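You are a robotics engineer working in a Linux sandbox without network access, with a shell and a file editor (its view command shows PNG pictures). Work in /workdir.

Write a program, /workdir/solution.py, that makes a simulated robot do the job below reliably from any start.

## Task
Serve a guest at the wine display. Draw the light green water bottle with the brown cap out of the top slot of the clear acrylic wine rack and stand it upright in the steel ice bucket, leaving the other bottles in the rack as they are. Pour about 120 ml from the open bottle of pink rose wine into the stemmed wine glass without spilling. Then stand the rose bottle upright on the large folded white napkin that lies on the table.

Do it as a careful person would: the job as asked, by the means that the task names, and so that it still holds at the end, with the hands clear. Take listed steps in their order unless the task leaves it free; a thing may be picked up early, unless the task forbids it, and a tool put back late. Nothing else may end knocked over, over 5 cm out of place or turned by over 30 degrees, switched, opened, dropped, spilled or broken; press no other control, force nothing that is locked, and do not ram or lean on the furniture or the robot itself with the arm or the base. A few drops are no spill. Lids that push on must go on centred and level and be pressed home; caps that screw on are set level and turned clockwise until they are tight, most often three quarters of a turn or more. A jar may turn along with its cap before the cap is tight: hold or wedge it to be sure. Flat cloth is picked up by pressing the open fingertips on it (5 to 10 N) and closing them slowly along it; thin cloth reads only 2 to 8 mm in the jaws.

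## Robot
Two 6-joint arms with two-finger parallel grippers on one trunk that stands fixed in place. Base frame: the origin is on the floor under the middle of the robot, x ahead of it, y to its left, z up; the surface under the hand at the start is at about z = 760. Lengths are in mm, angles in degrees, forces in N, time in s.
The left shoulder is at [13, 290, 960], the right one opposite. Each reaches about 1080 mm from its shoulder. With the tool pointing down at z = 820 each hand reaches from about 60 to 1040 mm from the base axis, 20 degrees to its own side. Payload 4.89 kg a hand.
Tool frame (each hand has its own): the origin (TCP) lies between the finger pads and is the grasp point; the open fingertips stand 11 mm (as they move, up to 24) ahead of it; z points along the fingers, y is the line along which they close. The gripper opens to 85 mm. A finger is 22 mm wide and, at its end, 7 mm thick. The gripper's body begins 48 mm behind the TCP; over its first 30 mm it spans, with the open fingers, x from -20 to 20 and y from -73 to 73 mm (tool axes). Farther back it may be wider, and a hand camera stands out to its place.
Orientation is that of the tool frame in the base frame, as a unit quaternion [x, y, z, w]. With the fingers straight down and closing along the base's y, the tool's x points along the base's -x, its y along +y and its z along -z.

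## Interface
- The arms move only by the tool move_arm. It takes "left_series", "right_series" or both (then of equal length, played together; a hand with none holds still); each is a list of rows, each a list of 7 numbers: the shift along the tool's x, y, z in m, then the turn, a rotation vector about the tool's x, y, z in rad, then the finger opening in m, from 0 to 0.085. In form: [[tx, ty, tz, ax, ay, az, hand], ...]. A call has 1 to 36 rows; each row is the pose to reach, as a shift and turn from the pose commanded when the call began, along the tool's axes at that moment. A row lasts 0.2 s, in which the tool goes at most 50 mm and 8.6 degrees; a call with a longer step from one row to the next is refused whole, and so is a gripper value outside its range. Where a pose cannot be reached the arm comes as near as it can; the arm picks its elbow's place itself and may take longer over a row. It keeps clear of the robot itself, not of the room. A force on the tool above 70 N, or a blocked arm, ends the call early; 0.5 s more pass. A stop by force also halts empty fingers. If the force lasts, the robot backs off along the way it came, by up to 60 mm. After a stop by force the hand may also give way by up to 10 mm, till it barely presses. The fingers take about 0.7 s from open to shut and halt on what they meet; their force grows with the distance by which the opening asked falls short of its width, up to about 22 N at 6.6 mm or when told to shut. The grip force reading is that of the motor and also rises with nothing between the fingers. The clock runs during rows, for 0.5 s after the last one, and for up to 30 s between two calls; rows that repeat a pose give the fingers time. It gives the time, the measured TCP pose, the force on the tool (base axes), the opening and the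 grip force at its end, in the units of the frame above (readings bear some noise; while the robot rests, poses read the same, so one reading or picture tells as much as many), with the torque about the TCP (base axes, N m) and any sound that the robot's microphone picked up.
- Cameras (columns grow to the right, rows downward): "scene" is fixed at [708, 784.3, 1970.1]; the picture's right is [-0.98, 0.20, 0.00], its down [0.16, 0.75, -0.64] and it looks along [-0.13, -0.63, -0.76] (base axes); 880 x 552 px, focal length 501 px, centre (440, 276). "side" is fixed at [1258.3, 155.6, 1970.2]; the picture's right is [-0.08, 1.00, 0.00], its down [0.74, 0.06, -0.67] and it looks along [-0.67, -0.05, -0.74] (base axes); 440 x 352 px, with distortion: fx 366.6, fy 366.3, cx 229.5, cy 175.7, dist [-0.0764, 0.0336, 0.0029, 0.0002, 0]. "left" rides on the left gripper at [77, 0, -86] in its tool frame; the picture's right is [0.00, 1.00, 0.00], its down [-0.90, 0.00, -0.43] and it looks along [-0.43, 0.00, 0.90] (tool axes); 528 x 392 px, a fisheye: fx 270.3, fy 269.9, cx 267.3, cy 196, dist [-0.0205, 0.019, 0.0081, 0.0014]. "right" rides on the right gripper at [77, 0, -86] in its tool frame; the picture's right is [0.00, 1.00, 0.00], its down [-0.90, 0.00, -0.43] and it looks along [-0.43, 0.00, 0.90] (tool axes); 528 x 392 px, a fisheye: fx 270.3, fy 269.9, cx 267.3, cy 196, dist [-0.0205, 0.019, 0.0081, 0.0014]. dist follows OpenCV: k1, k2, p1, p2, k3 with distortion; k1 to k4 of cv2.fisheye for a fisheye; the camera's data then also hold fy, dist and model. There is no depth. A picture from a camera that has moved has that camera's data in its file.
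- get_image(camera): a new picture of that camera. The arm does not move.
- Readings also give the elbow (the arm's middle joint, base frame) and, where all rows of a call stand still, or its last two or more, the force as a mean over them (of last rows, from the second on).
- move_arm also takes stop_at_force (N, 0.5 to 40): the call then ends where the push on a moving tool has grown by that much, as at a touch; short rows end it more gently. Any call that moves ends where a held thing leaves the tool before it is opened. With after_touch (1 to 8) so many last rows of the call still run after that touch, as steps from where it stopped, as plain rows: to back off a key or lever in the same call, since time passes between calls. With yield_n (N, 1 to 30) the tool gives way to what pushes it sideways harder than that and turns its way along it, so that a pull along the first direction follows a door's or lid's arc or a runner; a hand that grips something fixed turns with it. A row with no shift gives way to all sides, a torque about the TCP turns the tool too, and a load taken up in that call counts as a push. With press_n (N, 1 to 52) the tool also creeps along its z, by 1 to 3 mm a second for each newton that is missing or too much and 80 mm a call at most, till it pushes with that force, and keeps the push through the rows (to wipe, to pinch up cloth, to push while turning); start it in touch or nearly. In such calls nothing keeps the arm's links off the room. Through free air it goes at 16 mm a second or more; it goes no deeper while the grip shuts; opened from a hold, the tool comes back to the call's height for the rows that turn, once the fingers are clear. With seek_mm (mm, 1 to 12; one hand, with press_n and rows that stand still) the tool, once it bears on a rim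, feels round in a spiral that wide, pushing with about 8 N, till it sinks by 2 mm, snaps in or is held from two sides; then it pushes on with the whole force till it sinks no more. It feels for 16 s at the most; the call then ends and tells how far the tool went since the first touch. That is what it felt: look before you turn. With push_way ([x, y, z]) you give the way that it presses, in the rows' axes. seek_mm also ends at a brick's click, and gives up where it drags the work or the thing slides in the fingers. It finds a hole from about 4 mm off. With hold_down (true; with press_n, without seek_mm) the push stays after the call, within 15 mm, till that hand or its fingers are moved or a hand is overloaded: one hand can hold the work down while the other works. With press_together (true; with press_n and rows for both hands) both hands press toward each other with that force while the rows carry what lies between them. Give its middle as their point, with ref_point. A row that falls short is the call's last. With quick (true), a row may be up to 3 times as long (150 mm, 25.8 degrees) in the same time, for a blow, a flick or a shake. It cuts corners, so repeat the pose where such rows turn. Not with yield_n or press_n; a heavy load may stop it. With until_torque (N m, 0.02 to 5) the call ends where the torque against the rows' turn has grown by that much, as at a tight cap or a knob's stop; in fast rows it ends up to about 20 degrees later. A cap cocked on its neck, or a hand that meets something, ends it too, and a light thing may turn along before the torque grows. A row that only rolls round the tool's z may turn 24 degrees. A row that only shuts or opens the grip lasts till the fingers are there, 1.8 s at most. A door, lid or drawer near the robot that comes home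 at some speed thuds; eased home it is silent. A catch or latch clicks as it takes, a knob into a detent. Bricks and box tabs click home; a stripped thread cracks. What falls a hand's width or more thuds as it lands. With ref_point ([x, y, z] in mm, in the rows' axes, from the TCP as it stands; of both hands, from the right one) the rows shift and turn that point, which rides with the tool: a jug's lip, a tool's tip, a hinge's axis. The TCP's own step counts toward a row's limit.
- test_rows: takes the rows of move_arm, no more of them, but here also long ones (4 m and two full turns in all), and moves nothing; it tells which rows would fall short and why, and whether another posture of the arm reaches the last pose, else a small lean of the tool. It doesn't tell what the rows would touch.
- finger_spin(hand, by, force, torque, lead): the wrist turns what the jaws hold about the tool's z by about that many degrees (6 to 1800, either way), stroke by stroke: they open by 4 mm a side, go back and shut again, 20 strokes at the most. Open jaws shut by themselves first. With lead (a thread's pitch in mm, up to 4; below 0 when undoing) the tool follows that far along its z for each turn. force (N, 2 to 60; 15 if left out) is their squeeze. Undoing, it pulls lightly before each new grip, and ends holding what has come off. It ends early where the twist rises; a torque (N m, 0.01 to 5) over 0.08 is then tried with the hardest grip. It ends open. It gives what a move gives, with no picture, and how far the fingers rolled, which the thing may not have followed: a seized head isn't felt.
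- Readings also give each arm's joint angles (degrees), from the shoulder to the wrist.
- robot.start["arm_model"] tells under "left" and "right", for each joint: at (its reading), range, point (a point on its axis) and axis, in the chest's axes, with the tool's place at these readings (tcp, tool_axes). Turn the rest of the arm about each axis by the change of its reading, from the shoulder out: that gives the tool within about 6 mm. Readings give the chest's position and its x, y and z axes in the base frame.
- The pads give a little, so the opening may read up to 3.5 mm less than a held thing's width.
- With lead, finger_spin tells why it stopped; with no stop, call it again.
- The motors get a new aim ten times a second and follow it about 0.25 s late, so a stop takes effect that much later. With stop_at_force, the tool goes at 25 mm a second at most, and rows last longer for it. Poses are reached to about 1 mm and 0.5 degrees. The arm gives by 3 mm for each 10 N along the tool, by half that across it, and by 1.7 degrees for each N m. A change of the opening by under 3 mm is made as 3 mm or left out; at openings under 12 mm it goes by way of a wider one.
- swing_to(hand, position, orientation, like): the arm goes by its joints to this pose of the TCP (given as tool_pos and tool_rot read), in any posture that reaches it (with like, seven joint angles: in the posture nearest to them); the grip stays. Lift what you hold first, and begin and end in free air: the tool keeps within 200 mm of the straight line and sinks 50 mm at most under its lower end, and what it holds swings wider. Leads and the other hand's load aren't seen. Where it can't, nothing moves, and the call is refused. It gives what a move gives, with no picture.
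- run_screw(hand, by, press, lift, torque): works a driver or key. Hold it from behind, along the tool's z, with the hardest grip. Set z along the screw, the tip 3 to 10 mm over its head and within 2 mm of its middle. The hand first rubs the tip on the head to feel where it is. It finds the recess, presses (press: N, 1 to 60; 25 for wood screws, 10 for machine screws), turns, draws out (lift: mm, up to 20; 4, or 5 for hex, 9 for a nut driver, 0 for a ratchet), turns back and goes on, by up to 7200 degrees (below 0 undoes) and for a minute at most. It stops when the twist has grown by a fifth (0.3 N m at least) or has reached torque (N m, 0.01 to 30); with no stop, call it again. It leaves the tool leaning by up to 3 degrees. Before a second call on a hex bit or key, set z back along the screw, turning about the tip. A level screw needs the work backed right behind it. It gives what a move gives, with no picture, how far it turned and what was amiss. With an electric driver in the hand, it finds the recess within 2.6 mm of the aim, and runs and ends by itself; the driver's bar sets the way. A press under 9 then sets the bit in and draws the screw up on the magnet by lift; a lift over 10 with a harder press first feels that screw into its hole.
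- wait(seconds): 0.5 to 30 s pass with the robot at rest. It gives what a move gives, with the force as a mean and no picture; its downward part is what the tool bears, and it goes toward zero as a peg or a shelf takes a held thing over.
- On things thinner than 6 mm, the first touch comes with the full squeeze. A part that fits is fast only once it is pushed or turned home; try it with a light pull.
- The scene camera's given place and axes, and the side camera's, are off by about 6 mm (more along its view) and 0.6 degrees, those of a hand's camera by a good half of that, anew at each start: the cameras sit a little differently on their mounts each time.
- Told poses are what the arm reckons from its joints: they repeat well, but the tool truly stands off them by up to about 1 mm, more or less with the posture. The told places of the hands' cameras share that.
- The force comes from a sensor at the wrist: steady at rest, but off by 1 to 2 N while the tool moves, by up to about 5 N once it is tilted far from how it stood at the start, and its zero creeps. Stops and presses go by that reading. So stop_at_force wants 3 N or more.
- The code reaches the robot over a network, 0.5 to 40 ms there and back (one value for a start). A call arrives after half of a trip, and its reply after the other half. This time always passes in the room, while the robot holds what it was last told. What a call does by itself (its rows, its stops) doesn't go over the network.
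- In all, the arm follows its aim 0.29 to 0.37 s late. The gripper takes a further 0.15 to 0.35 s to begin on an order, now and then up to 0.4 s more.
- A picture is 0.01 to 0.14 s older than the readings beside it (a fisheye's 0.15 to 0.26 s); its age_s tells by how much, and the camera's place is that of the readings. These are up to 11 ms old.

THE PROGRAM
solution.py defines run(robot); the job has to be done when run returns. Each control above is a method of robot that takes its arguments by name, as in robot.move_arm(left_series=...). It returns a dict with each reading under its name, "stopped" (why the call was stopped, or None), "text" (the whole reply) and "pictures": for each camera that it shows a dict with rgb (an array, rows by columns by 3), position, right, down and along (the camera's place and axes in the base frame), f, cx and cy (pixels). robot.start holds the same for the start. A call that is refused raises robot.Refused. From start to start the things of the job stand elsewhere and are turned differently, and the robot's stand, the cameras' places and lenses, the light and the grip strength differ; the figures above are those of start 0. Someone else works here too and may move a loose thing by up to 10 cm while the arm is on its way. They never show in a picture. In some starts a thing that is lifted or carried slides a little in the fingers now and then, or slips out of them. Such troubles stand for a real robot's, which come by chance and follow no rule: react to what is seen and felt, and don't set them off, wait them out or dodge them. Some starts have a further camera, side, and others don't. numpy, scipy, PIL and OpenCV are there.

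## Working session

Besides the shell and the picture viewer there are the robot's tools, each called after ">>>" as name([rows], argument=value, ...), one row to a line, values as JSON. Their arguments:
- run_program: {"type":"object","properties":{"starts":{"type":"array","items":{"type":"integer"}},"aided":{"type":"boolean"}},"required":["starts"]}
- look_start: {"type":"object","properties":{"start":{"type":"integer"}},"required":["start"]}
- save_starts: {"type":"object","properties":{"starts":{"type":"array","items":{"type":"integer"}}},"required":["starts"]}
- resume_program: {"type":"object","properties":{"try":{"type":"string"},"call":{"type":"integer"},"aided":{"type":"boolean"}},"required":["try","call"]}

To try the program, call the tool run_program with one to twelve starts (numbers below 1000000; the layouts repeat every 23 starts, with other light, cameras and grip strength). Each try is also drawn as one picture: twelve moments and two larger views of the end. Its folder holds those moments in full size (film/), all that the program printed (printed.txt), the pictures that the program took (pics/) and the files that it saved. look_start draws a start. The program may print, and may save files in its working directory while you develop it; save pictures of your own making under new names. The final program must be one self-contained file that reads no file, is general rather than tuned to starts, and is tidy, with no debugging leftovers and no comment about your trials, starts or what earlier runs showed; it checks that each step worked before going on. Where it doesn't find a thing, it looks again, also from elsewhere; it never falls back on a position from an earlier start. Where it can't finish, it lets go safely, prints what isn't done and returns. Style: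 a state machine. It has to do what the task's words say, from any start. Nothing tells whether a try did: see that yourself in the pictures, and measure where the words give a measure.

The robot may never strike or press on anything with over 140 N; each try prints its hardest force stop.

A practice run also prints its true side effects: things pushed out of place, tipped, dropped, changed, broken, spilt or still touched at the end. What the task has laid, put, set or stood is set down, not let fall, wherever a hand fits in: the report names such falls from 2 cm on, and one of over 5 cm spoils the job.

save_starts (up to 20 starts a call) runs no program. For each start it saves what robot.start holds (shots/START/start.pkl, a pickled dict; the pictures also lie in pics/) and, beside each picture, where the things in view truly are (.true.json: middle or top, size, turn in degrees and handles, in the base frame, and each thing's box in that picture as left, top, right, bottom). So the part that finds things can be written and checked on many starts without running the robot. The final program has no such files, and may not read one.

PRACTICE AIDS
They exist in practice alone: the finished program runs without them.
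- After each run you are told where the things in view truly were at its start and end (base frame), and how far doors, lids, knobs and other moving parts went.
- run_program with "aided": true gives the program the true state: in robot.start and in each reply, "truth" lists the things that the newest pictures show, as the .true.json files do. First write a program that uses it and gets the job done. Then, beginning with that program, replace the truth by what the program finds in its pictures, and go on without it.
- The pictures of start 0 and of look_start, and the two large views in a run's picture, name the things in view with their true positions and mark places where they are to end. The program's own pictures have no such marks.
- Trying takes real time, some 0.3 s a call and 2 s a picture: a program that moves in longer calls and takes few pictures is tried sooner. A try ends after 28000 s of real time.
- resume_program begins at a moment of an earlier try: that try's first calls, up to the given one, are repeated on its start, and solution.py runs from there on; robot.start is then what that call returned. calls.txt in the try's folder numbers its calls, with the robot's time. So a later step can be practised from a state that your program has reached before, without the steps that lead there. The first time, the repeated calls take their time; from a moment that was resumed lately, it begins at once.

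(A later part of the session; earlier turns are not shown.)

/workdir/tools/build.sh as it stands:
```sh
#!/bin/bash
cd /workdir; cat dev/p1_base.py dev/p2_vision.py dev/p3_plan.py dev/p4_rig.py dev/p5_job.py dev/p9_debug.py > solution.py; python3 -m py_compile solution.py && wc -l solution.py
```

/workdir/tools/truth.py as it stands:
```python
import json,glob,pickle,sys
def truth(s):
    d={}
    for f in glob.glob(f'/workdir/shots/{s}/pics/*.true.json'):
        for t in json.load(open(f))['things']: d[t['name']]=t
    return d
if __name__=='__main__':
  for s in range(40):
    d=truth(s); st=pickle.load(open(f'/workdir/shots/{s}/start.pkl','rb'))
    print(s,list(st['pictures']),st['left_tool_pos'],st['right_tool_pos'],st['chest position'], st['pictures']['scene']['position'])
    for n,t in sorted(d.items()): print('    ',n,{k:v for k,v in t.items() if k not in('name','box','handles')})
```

```bash
cd /workdir; cat dev/p5_job.py dev/p9_debug.py
```

```text
# ---------------------------------------------------------------- the job

SURVEY = np.array([400.0, -160.0, 1420.0])      # of the right hand; the left one mirrors it
PARKING = np.array([390.0, -490.0, 1430.0])
ASIDE = np.array([420.0, -70.0, 1420.0]), turn(UP, -45) @ ASTRIDE     # the drawn bottle, above and off the rack
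TALLEST = TABLE + ROSE_HEIGHT + 5
HEIGHTS = {"glass": GLASS_HEIGHT, "rose": ROSE_HEIGHT, "bucket": BUCKET_HEIGHT, "napkin": NAPKIN_HEIGHT}
ZONES = [(560, -60), (400, 80), (560, 160), (380, -300), (420, 360), (600, -260), (300, -100)]
STEPS = ("the water bottle stands in the bucket", "the wine is poured", "the rose bottle stands on the napkin")
RETRIES = 4


class Job:
    """The state machine. Each state is a method that returns the next one, or None at the end."""

    def __init__(self, robot):
        self.rig = Rig(robot)
        self.done = 0               # how many of the steps are done
        self.hand = "left"          # the hand at work
        self.holding = None
        self.spots = {}             # where the things on the table were last seen
        self.rack = None            # where the cap was at first; the furniture is reckoned from it
        self.cap = None
        self.angle = None           # the heading of the hand with the rose bottle
        self.foot = None            # the held rose bottle's foot in the tool frame
        self.level = None           # the wine's level in it
        self.full = None            # the volume in it before pouring
        self.pours = []

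    def run(self):
        state, troubles = self.survey, collections.Counter()
        while state:
            try:
                log('STATE',state.__name__,self.rig.reading['clock'])
                state = state()
            except (Trouble, self.rig.robot.Refused) as trouble:
                print(f"{state.__name__}: {trouble}")
                log('TROUBLE',state.__name__,trouble,self.rig.reading['clock'])
                troubles[state] += 1
                if state == self.give_up:
                    break
                state = self.recover if troubles[state] <= RETRIES else self.give_up
        print("Not done: " + "; ".join(STEPS[self.done:]) if self.done < len(STEPS) else "The guest is served.")

    # -------------------------------------------------------- helpers

    def space(self, hand, without=(), alone=False):
        """What a hand has to keep clear of."""
        space = Space()
        (x, y), slack = ((650, -80), 130) if self.rack is None else (self.rack[:2], 0)
        space.boxes += [((x - 14, y - 200 - slack, 0), (2000, y + 200 + slack, RACK_SLOT + 133)),
                        ((x - 8, y + 195 - slack, 0), (2000, 2000, 1620)),
                        ((x - 220, -2000, 0), (x + slack, y - 740 + slack, 1380))]
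        if self.done == 0:
            space.boxes.append(((185, -700, 0), (2000, 700, TALLEST)))
        shapes = {"bucket": [(BUCKET_RADIUS, BUCKET_HEIGHT), (34, 240), (22, BUCKET_FLOOR + WATER_LENGTH)],
                  "rose": [(ROSE_RADIUS, 225), (16, ROSE_HEIGHT + NAPKIN_HEIGHT)],
                  "glass": [(GLASS_RADIUS, GLASS_HEIGHT)], "tumbler": [(TUMBLER_RIM + 3, TUMBLER_HEIGHT)]}
        for name, spot in self.spots.items():
            if name not in without and name != self.holding:
                space.cylinders += [(*spot, radius, TABLE + top) for radius, top in shapes.get(name, [])]
        return space if alone else space.add_balls(*self.rig.balls(other(hand)))

    def go(self, hand, pose, slope):
        self.rig.travel(self.space(hand), hand, posture(hand, pose, slope))

    def park(self, hand):
        self.go(hand, (PARKING * MIRROR[hand], DOWN), 0)

    def watch(self, hand, target, busy=None, without=(), taken=()):
        """Takes a free hand to where it sees a target, clear of the postures that the other arm will be busy in."""
        space = self.space(hand, without)
        if busy is not None:
            space.add_balls(*arm_balls(other(hand), busy, self.rig.load[other(hand)]))
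        self.rig.travel(self.space(hand), hand, plan_watch(space, hand, target, taken))

    def search(self, name, hand, views=()):
        """Looks for a thing from one place after another till two views agree on it."""
        views = list(views)
        zones = [self.spots[name]] * 3 + ZONES if name in self.spots else ZONES
        for zone in zones:
            try:
                self.watch(hand, at(zone, TABLE + HEIGHTS[name]), without=[name], taken=[view.place for view in views])
            except Trouble:
                continue
            views.append(self.rig.look(hand))
            spot = find_anywhere(name, views) if len(views) > 1 else None
            if spot is not None:
                self.spots[name] = spot
                return
        raise Trouble(f"the {name} is nowhere to be seen")

    def in_place(self, name, hand, slack):
        """Looks at a thing again and notes where it is. Returns whether it is still within slack of its last place."""
        last = self.spots[name]
        spot = find_near(name, self.rig.look(hand), last)
        if spot is not None:
            self.spots[name] = spot
        return spot is not None and apart(spot, last) <= slack

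    def take(self, name, balls):
        self.holding, self.rig.load[self.hand] = name, balls
        self.rig.grip(self.hand, SHUT)
        self.check_hold()

    def release(self):
        self.holding, self.rig.load[self.hand] = None, NO_BALLS
        self.rig.grip(self.hand, OPEN)

    def holds(self):
        expected = {"water": 2 * CAP_RADIUS, "rose": 2 * ROSE_RADIUS}.get(self.holding)
        return expected is not None and abs(self.rig.width(self.hand) - expected) < 6

    def check_hold(self):
        if not self.holds():
            raise Trouble(f"the {self.holding} bottle is not in the jaws")

    # -------------------------------------------------------- looking round

    def survey(self):
        """Both hands look down on the table."""
        rig, views = self.rig, []
        for hand in HANDS:
            self.go(hand, (SURVEY * MIRROR[hand], DOWN), 0)
        for hand in HANDS:
            view = rig.look(hand)
            shift = find_camera_shift(View(view.picture, view.pose, np.zeros(3)))
            log('shift',hand,shift)
            if shift is not None:
                rig.camera_shift[hand] = shift
            views.append(View(view.picture, view.pose, rig.camera_shift[hand]))
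        missing = []
        for name in ("bucket", "napkin") if self.done == 0 else LOOKS:
            spot = find_anywhere(name, views)
            if spot is not None:
                self.spots[name] = spot
            elif name != "tumbler":
                missing.append(name)
        for name in missing:
            hand = "left" if name == "bucket" else "right"
            self.park(other(hand))
            self.search(name, hand, views)
        return self.reach_rose if self.done else self.find_water

    # -------------------------------------------------------- the water bottle

    def find_water(self):
        """The left hand finds the cap and lines up in front of it."""
        rig, self.hand = self.rig, "left"
        self.park("right")
        tip = None
        for aside in (-60, -200, 60):
            if tip is None:
                self.go("left", (np.array([470.0, aside, RACK_SLOT]), FACING), 90)
                tip = spot_cap(rig.look("left"))
        views = []
        for standoff, axes in ((120, FACING), (70, ASTRIDE)):
            if tip is not None:
                rig.move("left", tip - standoff * AHEAD, axes)
                views.append(rig.look("left"))
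                tip = fit_cap(views, tip, (5, 2, len(views) - 1))
        if tip is None:
            raise Trouble("the brown cap is not to be seen")
        self.cap = tip
        if self.rack is None:
            self.rack = tip
        return self.grip_water

    def grip_water(self):
        rig = self.rig
        rig.move("left", self.cap - 45 * AHEAD)
        tip = fit_cap([rig.look("left")], self.cap, (0, 1.5, 1.5))
        if tip is None or np.linalg.norm(tip - self.cap) > 6:
            raise Trouble("the cap is not where it was")
        if rig.slide("left", self.cap + WATER_GRIP * AHEAD, step=10, stop_at_force=6):
            raise Trouble("the hand met something before the neck")
        self.take("water", WATER_BALLS)
        return self.draw_water

    def draw_water(self):
        """Pulls straight back, taking the bottle's weight over before its heel leaves the rack."""
        rig = self.rig
        for drawn, raised in ((100, 0.0), (155, 4.0), (220, 4.0)):
            x = self.rack[0] + WATER_GRIP - drawn
            if x < rig.aim["left"][0][0]:
                rig.move("left", (x, *self.cap[1:]), turn(LEFT, -raised) @ ASTRIDE, step=10)
                self.check_hold()
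                log('draw',drawn,rig.reading['left_force'],rig.reading['left_wrist_torque'],rig.width('left'))
        rig.move("left", rig.aim["left"][0] + 50 * UP, step=15)
        rig.move("left", *ASIDE, step=20)
        return self.upend_water

    def upend_water(self):
        for joints in TURN_DOWN:
            self.check_hold()
            self.rig.swing("left", joints)
            log('upend',self.rig.reading['left_force'],self.rig.reading['left_wrist_torque'],self.rig.width('left'))
        return self.place_water

    def place_water(self):
        """Lowers the bottle into the bucket, looking at the bucket again on the way."""
        rig, hanging = self.rig, WATER_LENGTH - WATER_GRIP
        self.check_hold()
        self.go("left", (at(self.spots["bucket"], TALLEST + hanging + 45), DOWN), 0)
        for above in (0, 40):
            if above:
                rig.move("left", at(self.spots["bucket"], TABLE + BUCKET_HEIGHT + hanging + above))
            if not self.in_place("bucket", "left", 15):
                rig.move("left", at(rig.aim["left"][0], TALLEST + hanging + 45))
                if not self.in_place("bucket", "left", 15):
                    self.search("bucket", "right")
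                    self.park("right")
                raise Trouble("the bucket is not where it was")
        self.check_hold()
        rig.move("left", at(self.spots["bucket"], rig.aim["left"][0][2]))
        if not rig.feel_down("left", TABLE + BUCKET_FLOOR + hanging):
            raise Trouble("the bottle did not come to stand on the bucket's floor")
        log('down',rig.pose('left')[0],rig.reading['left_force'])
        self.release()
        return self.check_water

    def check_water(self):
        rig, top = self.rig, TABLE + BUCKET_FLOOR + WATER_LENGTH
        rig.move("left", at(rig.aim["left"][0], top + 60))
        tip = fit_cap([rig.look("left")], at(self.spots["bucket"], top), (6, 6, 0), -UP)
        rig.move("left", at(rig.aim["left"][0], CARRY_HEIGHT))
        if tip is None:
            print("The water bottle is let go in the bucket, but its cap is not to be seen upright there.")
        self.done = 1
        return self.survey

    # -------------------------------------------------------- the rose bottle

    def choose_hand(self):
        """The hand that can take the rose bottle and do what is left with it, and the heading of its grip."""
        options = []
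        for hand in ("right", "left"):
            grip = plan_side_grip(self.space(hand, ["rose"], alone=True), hand, self.spots["rose"])
            if grip:
                plans = [grip, plan_side_grip(self.space(hand, ["rose"], alone=True), hand, self.spots["napkin"])]
                if self.done < 2:
                    plans.append(plan_pour(self.space(hand, ["rose", "glass"], alone=True), hand, self.spots["glass"]))
                options.append((min(plan[0] if plan else -100 for plan in plans), hand, grip[1]))
                log('choose',options[-1])
                if options[-1][0] > 20:
                    break
        if not options:
            raise Trouble("neither hand can get at the rose bottle")
        return max(options)[1:]

    def reach_rose(self):
        """Brings the open hand above the place from which it will close in on the bottle."""
        rig = self.rig
        self.hand, self.angle = self.choose_hand()
        self.park(other(self.hand))
        above = side_poses(self.spots["rose"], self.angle)[0]
        self.go(self.hand, above, 90)
        rig.move(self.hand, at(above[0], TALLEST + 70))
        if not self.in_place("rose", self.hand, 12):
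            raise Trouble("the rose bottle is not where it was")
        return self.grip_rose

    def grip_rose(self):
        rig, hand = self.rig, self.hand
        back = side_poses(self.spots["rose"], self.angle)[1][0]
        rig.move(hand, at(back, rig.aim[hand][0][2]))
        if rig.slide(hand, back, step=10, stop_at_force=6):
            raise Trouble("the hand met something on its way down")
        foot = find_rose_foot(rig.look(hand), at(self.spots["rose"], TABLE))
        if foot is None or apart(foot, self.spots["rose"]) > 7.5:
            raise Trouble("the rose bottle is not in front of the hand")
        self.spots["rose"] = foot[:2]
        _, back, grip, _ = side_poses(foot, self.angle)
        rig.move(hand, back[0])
        if rig.slide(hand, grip[0], step=8, stop_at_force=5):
            raise Trouble("the fingers met the rose bottle")
        self.foot = -ROSE_GRIP * AHEAD
        view = rig.look(hand)
        self.level = read_level(view, view.from_tool(self.foot))
        log('tare',*rig.feel(hand,2))
        self.take("rose", ROSE_BALLS)
        return self.lift_rose

    def lift_rose(self):
        rig, hand = self.rig, self.hand
        rig.move(hand, rig.aim[hand][0] + 30 * UP, step=8)
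        self.check_hold()
        log('weigh',*rig.feel(hand,2))
        rig.move(hand, at(rig.aim[hand][0], CARRY_HEIGHT), step=25)
        return self.carry_to_glass if self.done < 2 else self.carry_to_napkin

    def follow_slide(self):
        """Notes how far the upright bottle has slid in the jaws, by its wine's level."""
        self.check_hold()
        view = self.rig.look(self.hand)
        level = read_level(view, view.from_tool(self.foot))
        log('slide',level,self.level)
        if level is not None and self.level is not None and -2 < self.level - level < 60:
            self.foot = self.foot - (self.level - level) * AHEAD

    def carry_to_glass(self):
        """Takes the bottle to the glass; the other hand checks that the glass is still there."""
        rig, hand, watcher = self.rig, self.hand, other(self.hand)
        self.park(watcher)
        plan = plan_pour(self.space(hand, ["glass"], alone=True), hand, self.spots["glass"], self.angle, self.pours)
        if plan is None:
            raise Trouble("there is no room to pour")
        self.tipping = plan[1]
        log('pour plan',plan[0],plan[1].angle,plan[1].way)
        self.go(hand, self.tipping.pose(0), 90)
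        self.angle = self.tipping.angle
        self.watch(watcher, at(self.spots["glass"], TABLE + GLASS_HEIGHT), self.tipping.path(hand), ["glass"])
        if not self.in_place("glass", watcher, 15):
            self.search("glass", watcher)
            raise Trouble("the glass is not where it was")
        self.follow_slide()
        return self.pour

    def tilt(self, start, end, pace):
        count = max(1, math.ceil(abs(end - start) / pace))
        stopped = self.rig.follow(self.hand, [self.tipping.pose(t) for t in np.linspace(start, end, count + 1)[1:]])
        if stopped:
            raise Trouble(f"the bottle was stopped while tilting: {stopped}")
        return end

    def volume(self):
        volume = read_tilted_wine(self.rig.look(self.hand), self.foot)
        if volume is None:
            self.pours.append(self.tipping)
            raise Trouble("the wine's line is not to be seen")
        return volume

    def pour(self):
        """Tilts just past the brim, so that the wine runs slowly, till the portion has left the bottle."""
        rig, watcher = self.rig, other(self.hand)
        self.tipping.glass, self.tipping.reach = self.spots["glass"], ROSE_HEIGHT + self.foot[0]
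        rig.move(self.hand, *self.tipping.pose(0))
        log('weigh',*rig.feel(self.hand,2))
        tilt = self.tilt(0, POUR_FROM, 3.5)
        ready = brim_tilt(self.volume()) - 3
        tilt = self.tilt(tilt, ready, 2)
        if not self.in_place("glass", watcher, 10):
            raise Trouble("the glass is not under the lip")
        rig.wait(1)
        left = self.volume()
        if self.full is None:
            self.full = left
        for _ in range(3):
            if self.full - left < PORTION - 10:
                tilt = self.tilt(self.let_run(tilt, left), ready, 3)
                rig.wait(1.5)
                left = self.volume()
        log('POURED',self.full-left)
        self.tilt(self.tilt(tilt, POUR_FROM, 3), 0, 3.5)
        log('weigh',*rig.feel(self.hand,2))
        view = self.rig.look(self.hand); l=read_level(view, view.from_tool(self.foot)); log('upright',self.level and l and wine_volume(self.level)-wine_volume(l))
        self.level = optimize.brentq(lambda level: wine_volume(level) - left, 0, ROSE_HEIGHT)
        if self.full - left < PORTION - 20 or not shows_wine(rig.look(watcher), self.spots["glass"]):
            raise Trouble("the portion is not in the glass")
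        print(f"Poured {self.full - left:.0f} ml.")
        self.done = 2
        return self.carry_to_napkin

    def let_run(self, tilt, left):
        """Keeps the wine running gently till the portion is nearly out. Returns the tilt at that moment."""
        goal, lead = self.full - PORTION, 0.0
        history = [(self.rig.reading["clock"], left)]
        for _ in range(70):
            tilt = self.tilt(tilt, min(brim_tilt(left) + lead, brim_tilt(goal) + 3.5), 1.5)
            left = self.volume()
            history.append((self.rig.reading["clock"], left))
            (then, before), (now, _) = history[-3:][0], history[-1]
            flow = max(0.0, (before - left) / (now - then))
            log('run',now,tilt,lead,flow,self.full-left,self.rig.reading[self.hand+'_force'])
            if left - 0.8 * flow <= goal:
                break
            wanted = 11.0 if left - goal > 35 else 7.0
            lead += 0.3 if flow < 0.6 * wanted else -0.2 if flow > 1.5 * wanted else 0.0
        return tilt

    def carry_to_napkin(self):
        """Takes the bottle above the napkin; the other hand checks that the napkin is still there."""
        hand, watcher = self.hand, other(self.hand)
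        self.check_hold()
        self.park(watcher)
        plan = plan_side_grip(self.space(hand, alone=True), hand, self.spots["napkin"], self.angle)
        if plan is None:
            raise Trouble("there is no room to set the bottle down")
        log('napkin plan',plan)
        self.angle = plan[1]
        above, back, grip, lifted = side_poses(self.spots["napkin"], self.angle)
        self.go(hand, lifted, 90)
        busy = postures(hand, between(lifted, grip, 4) + between(back, above, 4), 90)
        self.watch(watcher, at(self.spots["napkin"], TABLE), busy)
        if not self.in_place("napkin", watcher, 15):
            if not self.in_place("napkin", watcher, 15):
                self.search("napkin", watcher)
            raise Trouble("the napkin is not where it was")
        self.follow_slide()
        return self.place_rose

    def place_rose(self):
        rig, hand = self.rig, self.hand
        standing = TABLE + NAPKIN_HEIGHT - self.foot[0]
        rig.move(hand, at(self.spots["napkin"], CARRY_HEIGHT))
        rig.move(hand, at(self.spots["napkin"], standing + 60), step=25)
        last = self.spots["napkin"]
        if not self.in_place("napkin", other(hand), 20) and self.spots["napkin"] is not last:
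            raise Trouble("the napkin is not where it was")
        self.check_hold()
        log('weigh',*rig.feel(hand,2))
        if not rig.feel_down(hand, standing):
            raise Trouble("the bottle did not come to stand on the napkin")
        log('down',rig.pose(hand)[0],rig.reading[hand+'_force'],standing)
        self.spots["rose"] = rig.aim[hand][0][:2]
        self.release()
        log('tare',*rig.feel(hand,2))
        return self.check_rose

    def check_rose(self):
        rig, hand = self.rig, self.hand
        place, axes = rig.aim[hand]
        rig.move(hand, place - STANDOFF * axes[:, 2], step=15)
        rig.move(hand, at(rig.aim[hand][0], TALLEST + 70))
        standing = self.in_place("rose", hand, 20)
        rig.move(hand, at(rig.aim[hand][0], CARRY_HEIGHT))
        self.in_place("napkin", other(hand), 20)
        if not standing or apart(self.spots["rose"], self.spots["napkin"]) > NAPKIN_SIDE / 2 - ROSE_RADIUS:
            raise Trouble("the rose bottle does not stand on the napkin")
        self.done = 3
        return self.finish

    def finish(self):
        for hand in (other(self.hand), self.hand):
            self.park(hand)
        return None

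    # -------------------------------------------------------- when something goes wrong

    def back_off(self):
        """Takes the hand at work up into free air, with the rose bottle upright if it holds it."""
        rig, hand = self.rig, self.hand
        if not self.holds():
            self.release()
        place, axes = rig.aim[hand]
        if self.holding == "rose" and axes[2, 0] < 0.99:
            tilt = math.degrees(math.acos(axes[2, 0]))
            self.tilt(tilt, 0, 3.5)
        elif self.holding == "water":
            if axes[2, 2] < -0.9:
                rig.move(hand, at(place, max(place[2], TALLEST + WATER_LENGTH + 10)))
        elif place[2] < CARRY_HEIGHT - 1:
            if not self.holding and axes[2, 2] > -0.5 and (place[2] < TALLEST or self.done == 0):
                rig.move(hand, place - STANDOFF * axes[:, 2], step=15)
            rig.move(hand, at(rig.aim[hand][0], CARRY_HEIGHT))

    def recover(self):
        self.back_off()
        if self.holding == "water":
            place, axes = self.rig.aim["left"]
            return self.place_water if axes[2, 2] < -0.9 else self.draw_water if place[2] < 1300 else self.upend_water
        if self.holding == "rose":
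            return self.carry_to_glass if self.done < 2 else self.carry_to_napkin
        return self.survey if self.done < 3 else None

    def give_up(self):
        """Stands a held bottle on the napkin or where it was, and takes the hands clear."""
        self.back_off()
        return self.finish


def run(robot):
    Job(robot).run()


import time as _time
np.set_printoptions(precision=2,suppress=True,linewidth=250)
_T0=_time.time()
def log(*a):
    with open('log.txt','a') as f: f.write(' '.join('%.2f'%x if isinstance(x,(float,np.floating)) else str(x) for x in a)+'\n')
_run=run
class _Spy:
    def __init__(s,r): s.r=r; s.start=r.start; s.Refused=r.Refused; s.T={}; s.n=0; s.last=r.start; s.note(r.start)
    def note(s,r):
        for t in r.get('truth') or []:
            c=t.get('centre') or t.get('top'); n=t['name']
            if n in ('mineral water bottle','rose wine bottle','wine bucket','wine glass','folded napkin'):
                if n not in s.T or np.abs(np.subtract(s.T[n],c)).max()>2: log('  truth',n,c,s.last['clock'])
                s.T[n]=c
    def __getattr__(s,k):
        def f(**a):
            r=getattr(s.r,k)(**a); s.n+=1; s.last=r if 'left_tool_pos' in r else s.last; s.note(r)
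            if k=='get_image':
                import pickle; h=a['camera']; log('  pic',s.n,h)
                if h in HANDS: pickle.dump((r['pictures'][h],(np.array(s.last[h+'_tool_pos']),Rotation.from_quat(s.last[h+'_tool_rot']).as_matrix()),dict(s.T)),open('p%03d.pkl'%s.n,'wb'))
            if r.get('stopped'): log('  stopped',s.n,r['stopped'])
            x=[l for l in r.get('text','').split('\n') if l and not l.startswith(('left_','right_','clock','chest','truth'))]
            if x and k!='get_image': log('  text',s.n,x)
            return r
        return f
def run(robot):
    _run(_Spy(robot)); log('wall',_time.time()-_T0)
```

```bash
cd /workdir; bash tools/build.sh; cat tools/mock.py; ls runs
```

```text
1245 solution.py
"""Kinematic mock with stubbed vision. usage: mock.py [-v] [events] starts..."""
import sys,pickle,time; sys.path.insert(0,'/workdir/tools')
from truth import truth
for f in ('p1_base','p2_vision','p3_plan','p4_rig','p5_job'): exec(compile(open(f'/workdir/dev/{f}.py').read(),f,'exec'))
np.set_printoptions(precision=1,suppress=True,linewidth=200)
VERB='-v' in sys.argv; EV=[a[2:] for a in sys.argv if a.startswith('--')]
def log(*a):
    if a[0]=='STATE': M.state=a[1]; M.event()
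    if VERB and a[0] in('STATE','choose','pour plan','napkin plan','POURED') : print('   ',*a)
class Mock:
    class Refused(Exception): pass
    def __init__(s,n):
        s.start=pickle.load(open(f'/workdir/shots/{n%23}/start.pkl','rb')); s.L=dict(s.start); d=truth(n%23); s.rng=np.random.default_rng(n)
        s.P={k:np.array((d[x].get('centre') or d[x].get('top'))[:2],float) for k,x in dict(water='mineral water bottle',rose='rose wine bottle',bucket='wine bucket',glass='wine glass',napkin='folded napkin').items()}
        s.P['tumbler']=s.P['water']+(-266,-407); s.tip=at(s.P['water']-(141.5,0),1202)
        s.Q={h:np.delete(s.L[h+'_joint angles'],2) for h in HANDS}; s.held=None; s.hand=None; s.vol=s.rng.uniform(510,705); s.v0=s.vol; s.t=0; s.least=(999,); s.ev=list(EV); s.W={h:85 for h in HANDS}; s.calls=0; s.pics=0; s.inb=False
    def event(s):
        for e in list(s.ev):
            what,name,state=e.split(':')
            if state==s.state:
                s.ev.remove(e)
                if what=='move':
                    R=dict(rose=38,bucket=86,glass=41,napkin=100,tumbler=40)
                    while True:
                        p=s.P[name]+heading(s.rng.uniform(0,360))[:2]*s.rng.uniform(40,100)
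                        if all(apart(p,s.P[k])>R[name]+R[k]+8 for k in R if k!=name and k!=s.held) and p[0]-R[name]>s.tip[0]-480 and p[0]+R[name]<s.tip[0]+10: break
                    s.P[name]=p
                if what=='slip': s.W[s.hand]=0; s.held=None
    def out(s,stopped=None):
        s.L.setdefault('x',0)
        s.calls+=1; s.t+=.5
        for h,q in s.Q.items():
            p,R=forward(h,q); s.L[h+'_tool_pos']=p.tolist(); s.L[h+'_tool_rot']=Rotation.from_matrix(R).as_quat().tolist(); s.L[h+'_joint angles']=np.insert(q,2,0).tolist(); s.L[h+'_gripper_width']=s.W[h]
        s.L['clock']=s.t; s.L['stopped']=stopped; return dict(s.L)
    def check(s,h):
        S=Space(); x,y=s.tip[:2]; S.boxes+=[((x-12,y-200,0),(2000,y+200,1150)),((x+90,y-200,0),(2000,y+200,1335)),((x-8,y+195,0),(2000,2000,1620))]; S.cylinders+=[(x-143,y-815,66,1360),(*s.P['tumbler'],40,852)]
        if s.state not in('place_water','check_water') : S.cylinders+=[(*s.P['bucket'],86,950)]+[(*s.P['bucket'],22,1047)]*int(s.inb)
        if s.state!='pour': S.cylinders+=[(*s.P['glass'],41,965)]
        if s.held!='rose' and s.state not in('grip_rose','check_rose','recover','place_rose'): S.cylinders+=[(*s.P['rose'],38,985),(*s.P['rose'],15,1057)]
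        load=lambda k:{'water':WATER_BALLS,'rose':ROSE_BALLS}.get(s.held,NO_BALLS) if k==s.hand else NO_BALLS
        S.add_balls(*arm_balls(other(h),s.Q[other(h)],load(other(h))))
        st=s.state in('grip_water','draw_water','place_water','grip_rose','lift_rose','place_rose')
        s.least=min(s.least,(round(S.clearance(h,s.Q[h],load(h),st)),s.state,h))
    def move_arm(s,**k):
        for h in HANDS:
            if h+'_series' in k:
                p0,R0=forward(h,s.Q[h]); last=(p0,R0)
                for r in k[h+'_series']:
                    p=p0+R0@r[:3]*1000; R=R0@Rotation.from_rotvec(r[3:6]).as_matrix(); sol=inverse(h,(p,R))
                    assert np.linalg.norm(p-last[0])<50 and Rotation.from_matrix(R@last[1].T).magnitude()<math.radians(8.6),('long row',s.state); last=(p,R)
                    if not sol: print('NO IK',s.state,p); return s.out()
                    q=min(sol,key=lambda q:abs(q-s.Q[h]).sum())
                    if abs(q-s.Q[h]).max()>25: print('JUMP',s.state,s.Q[h],q)
                    s.Q[h]=q; s.t+=.2; s.check(h)
                    if r[6]==0 and s.W[h]==85:
                        s.hand=h; s.held='water' if np.linalg.norm(p-s.tip)<45 else 'rose' if apart(p,s.P['rose'])<6 else None; s.W[h]={'water':32,'rose':75.6,None:0}[s.held]
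                    if r[6]>0.08 and s.W[h]<85:
                        if s.held=='rose': s.P['rose']=p[:2]; s.z=p[2]
                        if s.held=='water': s.inb=apart(p,s.P['bucket'])<25 and p[2]<1015
                        s.held=None; s.W[h]=85
                    if s.hand==h and s.held and 'stop_at_force' in k and p[2]<{'water':1011,'rose':892}[s.held]: return s.out('touch')
                    if s.hand==h and s.held=='rose': s.flow(.2)
        if s.held=='rose': s.flow(.5)
        return s.out()
    def flow(s,dt):
        tilt=math.degrees(math.acos(min(1,forward(s.hand,s.Q[s.hand])[1][2,0]))); s.vol-=dt*5.5*max(0,tilt-brim_tilt(s.vol)-1.0)**1.5
    def swing_to(s,hand,position,orientation,like):
        for q in np.linspace(s.Q[hand],np.delete(like,2),8): s.Q[hand]=q; s.check(hand)
        s.t+=1.5; return s.out()
    def wait(s,seconds):
        if s.held=='rose': s.flow(seconds)
        s.t+=seconds-.5; return s.out()
    def get_image(s,camera):
        s.pics+=1; p,R=forward(camera,s.Q[camera]); pic=dict(s.start['pictures'][camera]); pic['rgb']=pic['rgb'][:8,:8]; pic['position']=p+R@CAMERA_PLACE
        pic['right'],pic['down'],pic['along']=np.array([[0,1,0],[-0.9016,0,-0.4325],[-0.4325,0,0.9016]])@R.T
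        return {'pictures':{camera:pic}}
def sees(v,name):
    c,r=v.project(at(M.P[name],760+HEIGHTS.get(name,92))); return 10<c<518 and 10<r<350 and not (name=='glass' and M.P[name][0]>630 and v.place[2]>1490)
def find_camera_shift(v): return np.zeros(3)
def find_anywhere(name,views): return M.P[name]+M.rng.normal(0,2,2) if sum(sees(v,name) for v in views)>1 else None
def find_near(name,v,spot): return M.P[name]+M.rng.normal(0,1,2) if sees(v,name) and apart(spot,M.P[name])<LOOKS[name].reach else None
def spot_cap(v): return M.tip+(10,2,0)
def fit_cap(views,guess,steps=0,axis=AHEAD): return M.tip if axis[0] else guess
def find_rose_foot(v,foot): return at(M.P['rose'],760) if apart(foot,M.P['rose'])<10 else None
def read_level(v,foot): return optimize.brentq(lambda l: wine_volume(l)-M.vol,0,296)
def read_tilted_wine(v,foot): return M.vol+M.rng.normal(0,2.5)
def shows_wine(v,g): return M.v0-M.vol>20
for n in [int(a) for a in sys.argv[1:] if a[0]!='-']:
    if n%23==21: continue
    M=Mock(n); t=time.time(); import io,contextlib; buf=io.StringIO()
    with contextlib.redirect_stdout(sys.stdout if VERB else buf): run(M)
    print(n,'ok' if M.inb and apart(M.P['rose'],M.P['napkin'])<30 and abs(M.v0-M.vol-120)<12 else 'FAIL',round(M.v0-M.vol),M.hand,M.least,'t',round(M.t),'calls',M.calls,'pics',M.pics,'cpu',round(time.time()-t),[l for l in buf.getvalue().split('\n') if l and not l.startswith(('Poured','The guest'))])
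003_start15
004_start15
005_start15
006_start15
007_start15
008_start0
008_start1
008_start11
008_start2
008_start3
008_start4
008_start5
008_start7
008_start8
008_start9
009_start2
010_start0
010_start11
010_start2
010_start4
010_start5
010_start6
```

>>> run_program(starts=[0,11], aided=true)

```text
start 0: the program ran to its end; ended at 232 s after 176 calls; force stops 0; side effects: wine glass tipped; wine glass was pushed out of place; water was dropped, not set down; picture: runs/011_start0/film.png
truly, at the start (base frame, mm): mineral water bottle middle [846.0, -3.0, 1203.0], turned 90.0 degrees; wine bucket top [404.0, 431.0, 764.0], turned 124.0 degrees; rose wine bottle middle [287.0, 174.0, 908.0], turned -5.0 degrees; wine glass middle [527.0, -45.0, 862.0], turned 146.0 degrees; folded napkin middle [340.0, -276.0, 763.0], turned 82.0 degrees
truly, at the end (base frame, mm): mineral water bottle middle [446.0, -6.0, 798.0], turned 90.0 degrees; wine bucket top [404.0, 431.0, 764.0], turned 124.0 degrees; rose wine bottle middle [287.0, 174.0, 908.0], turned -5.0 degrees; wine glass middle [354.0, -68.0, 799.0], turned -108.0 degrees; folded napkin middle [340.0, -276.0, 763.0], turned 82.0 degrees; wooden block sign middle [780.0, 530.0, 1265.0], turned -86.0 degrees
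draw_water: the left arm was stopped: stopped in row 7 (left hand): the held thing left the tool; the commanded pose is now the measured one
find_water: the brown cap is not to be seen
find_water: the brown cap is not to be seen
find_water: the brown cap is not to be seen
find_water: the brown cap is not to be seen
find_water: the brown cap is not to be seen
Not done: the water bottle stands in the bucket; the wine is poured; the rose bottle stands on the napkin

start 11: the program ran to its end; ended at 57 s after 39 calls; force stops 0; side effects: water/cap is still touched; picture: runs/011_start11/film.png
truly, at the start (base frame, mm): mineral water bottle middle [846.0, -203.0, 1203.0], turned 90.0 degrees; wine bucket top [328.0, 260.0, 764.0], turned 77.0 degrees; rose wine bottle middle [312.0, -128.0, 908.0], turned -62.0 degrees; wine glass middle [648.0, -174.0, 862.0], turned -7.0 degrees; folded napkin middle [388.0, -470.0, 763.0], turned -62.0 degrees; wooden block sign middle [780.0, 330.0, 1265.0], turned -86.0 degrees; bottle stopper middle [780.0, 285.0, 1073.0], turned -80.0 degrees; bottle opener middle [800.0, 125.0, 1247.0], turned -15.0 degrees; ice bucket handle middle [385.0, 245.0, 927.0], turned to 93.0 degrees (shut 93.0, open -93.0); bottle stopper middle [785.0, 165.0, 1009.0], turned -102.0 degrees; stemless wine glass middle [790.0, 520.0, 1289.0], turned -80.0 degrees; whisky bottle middle [780.0, 285.0, 943.0], turned -80.0 degrees; ice bucket middle [328.0, 260.0, 855.0], turned 77.0 degrees
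truly, at the end (base frame, mm): mineral water bottle middle [394.0, 492.0, 1298.0], turned 29.0 degrees; wine bucket top [328.0, 260.0, 764.0], turned 77.0 degrees; rose wine bottle middle [312.0, -128.0, 908.0], turned -62.0 degrees; wine glass middle [648.0, -174.0, 862.0], turned -7.0 degrees; folded napkin middle [388.0, -470.0, 763.0], turned -62.0 degrees; screw cap middle [393.0, 490.0, 1433.0], turned 29.0 degrees; stemless wine glass middle [790.0, 520.0, 1289.0], turned -80.0 degrees
truly, parts that move: ice bucket handle turns from 93 (shut) to -93 (open) degrees: 93 at the start, 93 to 93 on the way, 93 at the end
draw_water: the left arm was stopped: stopped in row 7 (left hand): the held thing left the tool; the commanded pose is now the measured one
upend_water: the left arm did not finish a swing: None
upend_water: the left arm did not finish a swing: None
upend_water: the left arm did not finish a swing: None
upend_water: the left arm did not finish a swing: None
upend_water: the left arm did not finish a swing: None
Not done: the water bottle stands in the bucket; the wine is poured; the rose bottle stands on the napkin
```

```bash
cd /workdir; cat runs/011_start0/log.txt | cut -c1-250; echo ------; cat runs/011_start11/log.txt | cut -c1-250
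```

```text
  truth mineral water bottle [846.0, -3.0, 1203.0] 0.00
  truth wine bucket [404.0, 431.0, 764.0] 0.00
  truth rose wine bottle [287.0, 174.0, 908.0] 0.00
  truth wine glass [527.0, -45.0, 862.0] 0.00
  truth folded napkin [340.0, -276.0, 763.0] 0.00
STATE survey 0.00
  pic 3 left
shift left [-2.13  0.13  1.27]
  pic 4 right
shift right [ 1.53 -1.6  -2.67]
anywhere bucket 0.88 0.30 [407.5 432.5]
anywhere napkin 0.90 0.51 [ 339. -271.]
STATE find_water 2.50
  pic 14 left
spot 0.84 0.23 [ 724.   -9. 1202.]
cap 1.34 0 [ 710.67   -3.22 1202.  ]
  text 15 ["left joints allow a turn about the tool's z of: [170.0, -170.0]"]
  pic 16 left
cap 1.51 0 [ 708.44   -4.56 1202.  ]
  text 17 ["left joints allow a turn about the tool's z of: [80.0, -260.0]"]
  pic 18 left
cap 1.26 0 [ 702.33   -3.67 1203.11]
STATE grip_water 24.10
  text 19 ["left joints allow a turn about the tool's z of: [80.0, -260.0]"]
  pic 20 left
cap 1.30 0 [ 702.33   -2.83 1203.61]
  text 21 ["left joints allow a turn about the tool's z of: [80.0, -260.0]"]
  text 22 ["left joints allow a turn about the tool's z of: [80.0, -260.0]"]
STATE draw_water 30.90
  truth mineral water bottle [747.0, -3.0, 1203.0] 33.50
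  text 23 ["left joints allow a turn about the tool's z of: [80.0, -260.0]"]
draw 100 [3.8, 2.4, 3.3] [0.06, 0.26, -0.52] 32.30
  truth mineral water bottle [691.0, -3.0, 1202.0] 35.30
  text 24 ["left joints allow a turn about the tool's z of: [80.0, -260.0]"]
draw 155 [1.6, 2.9, 0.3] [0.12, 1.5, -0.61] 32.00
  truth mineral water bottle [629.0, -10.0, 1154.0] 37.50
  stopped 25 stopped in row 7 (left hand): the held thing left the tool; the commanded pose is now the measured one
  text 25 ["left joints allow a turn about the tool's z of: [80.0, -260.0]", 'stopped in row 7 (left hand): the held thing left the tool; the commanded pose is now the measured one']
TROUBLE draw_water the left arm was stopped: stopped in row 7 (left hand): the held thing left the tool; the commanded pose is now the measured one 37.50
STATE recover 37.50
  truth mineral water bottle [446.0, -7.0, 798.0] 39.60
  truth wine glass [347.0, -135.0, 800.0] 39.60
  text 26 ["left joints allow a turn about the tool's z of: [80.0, -260.0]", 'heard: thud, thud, thud']
  truth wine glass [354.0, -68.0, 799.0] 41.20
  text 27 ["left joints allow a turn about the tool's z of: [80.0, -260.0]"]
  text 28 ["left joints allow a turn about the tool's z of: [80.0, -260.0]"]
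STATE survey 42.00
  pic 38 left
shift left [-2.27  0.13  1.67]
  pic 39 right
shift right [ 0.87 -1.13 -2.87]
anywhere bucket 0.89 0.31 [405.  432.5]
anywhere napkin 0.91 0.51 [ 339. -271.]
STATE find_water 54.90
  pic 49 left
spot 0.22 0.02 [ 596.  198. 1202.]
  pic 51 left
spot 0.10 0.08 [ 708.   75. 1202.]
  pic 53 left
spot 0.16 0.01 [ 612.  198. 1202.]
TROUBLE find_water the brown cap is not to be seen 74.80
STATE recover 74.80
  text 54 ["left joints allow a turn about the tool's z of: [170.0, -170.0]"]
  text 55 ["left joints allow a turn about the tool's z of: [170.0, -170.0]"]
  text 56 ["left joints allow a turn about the tool's z of: [170.0, -170.0]"]
STATE survey 78.30
  pic 66 left
shift left [-2.13  0.    1.6 ]
  pic 67 right
shift right [ 1.53 -1.73 -2.8 ]
anywhere bucket 0.88 0.31 [405. 430.]
anywhere napkin 0.92 0.52 [ 339. -271.]
STATE find_water 91.20
  pic 77 left
spot 0.20 0.02 [ 588.  195. 1202.]
  pic 79 left
spot 0.10 0.05 [ 692.   66. 1202.]
  pic 81 left
spot 0.18 0.02 [ 612.  198. 1202.]
TROUBLE find_water the brown cap is not to be seen 110.90
STATE recover 110.90
  text 82 ["left joints allow a turn about the tool's z of: [170.0, -170.0]"]
  text 83 ["left joints allow a turn about the tool's z of: [170.0, -170.0]"]
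  text 84 ["left joints allow a turn about the tool's z of: [170.0, -170.0]"]
STATE survey 114.40
  pic 94 left
shift left [-2.   0.   1.6]
  pic 95 right
shift right [ 1.73 -1.27 -2.47]
anywhere bucket 0.89 0.30 [405. 435.]
anywhere napkin 0.91 0.49 [ 339. -271.]
STATE find_water 127.30
  pic 105 left
spot 0.21 0.03 [ 588.  195. 1202.]
  pic 107 left
spot 0.10 0.05 [ 692.   66. 1202.]
  pic 109 left
spot 0.17 0.01 [ 612.  198. 1202.]
TROUBLE find_water the brown cap is not to be seen 146.40
STATE recover 146.40
  text 110 ["left joints allow a turn about the tool's z of: [170.0, -170.0]"]
  text 111 ["left joints allow a turn about the tool's z of: [170.0, -170.0]"]
  text 112 ["left joints allow a turn about the tool's z of: [170.0, -170.0]"]
STATE survey 149.90
  pic 122 left
shift left [-2.27 -0.13  1.27]
  pic 123 right
shift right [ 1.6  -1.   -2.33]
anywhere bucket 0.87 0.32 [405.  432.5]
anywhere napkin 0.87 0.50 [ 339. -268.]
STATE find_water 162.80
  pic 133 left
spot 0.20 0.05 [ 588.  195. 1202.]
  pic 135 left
spot 0.10 0.06 [ 692.   66. 1202.]
  pic 137 left
spot 0.15 0.00 [ 612.  198. 1202.]
TROUBLE find_water the brown cap is not to be seen 181.30
STATE recover 181.30
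  text 138 ["left joints allow a turn about the tool's z of: [170.0, -170.0]"]
  text 139 ["left joints allow a turn about the tool's z of: [170.0, -170.0]"]
  text 140 ["left joints allow a turn about the tool's z of: [170.0, -170.0]"]
STATE survey 184.80
  pic 150 left
shift left [-2.   -0.13  1.4 ]
  pic 151 right
shift right [ 1.87 -1.   -2.6 ]
anywhere bucket 0.86 0.31 [402.5 435. ]
anywhere napkin 0.92 0.51 [ 339. -271.]
STATE find_water 197.80
  pic 161 left
spot 0.21 0.04 [ 588.  195. 1202.]
  pic 163 left
spot 0.10 0.08 [ 716.   78. 1202.]
  pic 165 left
spot 0.18 0.02 [ 612.  198. 1202.]
TROUBLE find_water the brown cap is not to be seen 217.10
STATE give_up 217.10
  text 166 ["left joints allow a turn about the tool's z of: [170.0, -170.0]"]
  text 167 ["left joints allow a turn about the tool's z of: [170.0, -170.0]"]
  text 168 ["left joints allow a turn about the tool's z of: [170.0, -170.0]"]
STATE finish 220.60
wall 388.43
------
  truth mineral water bottle [846.0, -203.0, 1203.0] 0.00
  truth wine bucket [328.0, 260.0, 764.0] 0.00
  truth rose wine bottle [312.0, -128.0, 908.0] 0.00
  truth wine glass [648.0, -174.0, 862.0] 0.00
  truth folded napkin [388.0, -470.0, 763.0] 0.00
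STATE survey 0.00
  pic 3 left
shift left [-1.6   0.87  5.33]
  pic 4 right
shift right [ 1.6   1.27 -8.47]
anywhere bucket 0.81 0.34 [325.  257.5]
anywhere napkin 0.95 0.47 [ 384. -466.]
STATE find_water 2.80
  pic 14 left
spot 0.90 0.54 [ 724. -198. 1202.]
cap 1.33 0 [ 704.44 -198.89 1202.  ]
  text 15 ["left joints allow a turn about the tool's z of: [170.0, -170.0]"]
  pic 16 left
cap 1.45 0 [ 713.33 -202.44 1202.  ]
  text 17 ["left joints allow a turn about the tool's z of: [80.0, -260.0]"]
  pic 18 left
cap 1.32 0 [ 703.89 -202.   1205.  ]
STATE grip_water 24.70
  text 19 ["left joints allow a turn about the tool's z of: [80.0, -260.0]"]
  pic 20 left
cap 1.21 0 [ 703.89 -200.67 1204.83]
  text 21 ['left hand out of reach, approached as far as the arm can: row 9 (row 9: joint 3 at its end (1 is at the shoulder); short by 10.0 mm and 0.0 degrees)', "left joints allow a turn about the tool's z of: [80.0, -260.0]"]
  text 22 ["left joints allow a turn about the tool's z of: [80.0, -260.0]"]
STATE draw_water 31.40
  truth mineral water bottle [746.0, -203.0, 1204.0] 34.00
  text 23 ["left joints allow a turn about the tool's z of: [80.0, -260.0]"]
draw 100 [3.6, 4.4, -4.4] [0.02, -0.6, -0.76] 32.40
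  truth mineral water bottle [691.0, -202.0, 1203.0] 35.90
  text 24 ["left joints allow a turn about the tool's z of: [80.0, -270.0]"]
draw 155 [3.1, 5.9, -5.1] [0.07, 0.42, -0.84] 32.10
  truth mineral water bottle [623.0, -211.0, 1186.0] 38.20
  stopped 25 stopped in row 7 (left hand): the held thing left the tool; the commanded pose is now the measured one
  text 25 ["left joints allow a turn about the tool's z of: [80.0, -260.0]", 'stopped in row 7 (left hand): the held thing left the tool; the commanded pose is now the measured one']
TROUBLE draw_water the left arm was stopped: stopped in row 7 (left hand): the held thing left the tool; the commanded pose is now the measured one 38.20
STATE recover 38.20
STATE draw_water 38.20
  truth mineral water bottle [626.0, -211.0, 1235.0] 39.70
  text 26 ["left joints allow a turn about the tool's z of: [80.0, -260.0]"]
  truth mineral water bottle [490.0, -162.0, 1400.0] 42.70
  text 27 ["left joints allow a turn about the tool's z of: [80.0, -260.0]"]
STATE upend_water 42.70
  truth mineral water bottle [472.0, -184.0, 1399.0] 44.30
  truth mineral water bottle [450.0, -165.0, 1400.0] 45.50
off [ 15.5    2.83  66.33 -22.05 -26.7  -89.83] [ 15.6   4.6  63.2 -29.6 -27.2 -95.9]
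  truth mineral water bottle [435.0, -128.0, 1405.0] 46.60
off [  8.   4.  66. -20.  -8. -90.] [  8.    8.   60.9 -28.1  -8.1 -98.2]
upend [-1.8, 2.8, -17.6] [0.74, -0.06, 0.33] 33.60
  truth mineral water bottle [440.0, -115.0, 1446.0] 47.80
off [  8.     6.    59.42  -7.33  -4.07 -73.65] [  6.    8.9  54.6 -13.1  -1.3 -79.9]
TROUBLE upend_water the left arm did not finish a swing: None 47.80
STATE recover 47.80
STATE upend_water 47.80
  truth mineral water bottle [435.0, -128.0, 1404.0] 49.00
off [  8.   4.  66. -20.  -8. -90.] [  8.    8.1  60.8 -28.   -8.1 -98.2]
TROUBLE upend_water the left arm did not finish a swing: None 49.00
STATE recover 49.00
STATE upend_water 49.00
off [  8.   4.  66. -20.  -8. -90.] [  7.9   8.1  60.8 -28.   -8.  -98.1]
TROUBLE upend_water the left arm did not finish a swing: None 49.80
STATE recover 49.80
STATE upend_water 49.80
off [  8.   4.  66. -20.  -8. -90.] [  7.9   8.1  60.8 -28.   -8.  -98.1]
TROUBLE upend_water the left arm did not finish a swing: None 50.60
STATE recover 50.60
STATE upend_water 50.60
off [  8.   4.  66. -20.  -8. -90.] [  7.9   8.1  60.8 -28.   -8.  -98.1]
TROUBLE upend_water the left arm did not finish a swing: None 51.50
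STATE give_up 51.50
STATE finish 51.50
  truth mineral water bottle [312.0, 56.0, 1404.0] 53.60
  truth mineral water bottle [305.0, 159.0, 1351.0] 54.90
  truth mineral water bottle [394.0, 492.0, 1298.0] 56.70
wall 50.16
```

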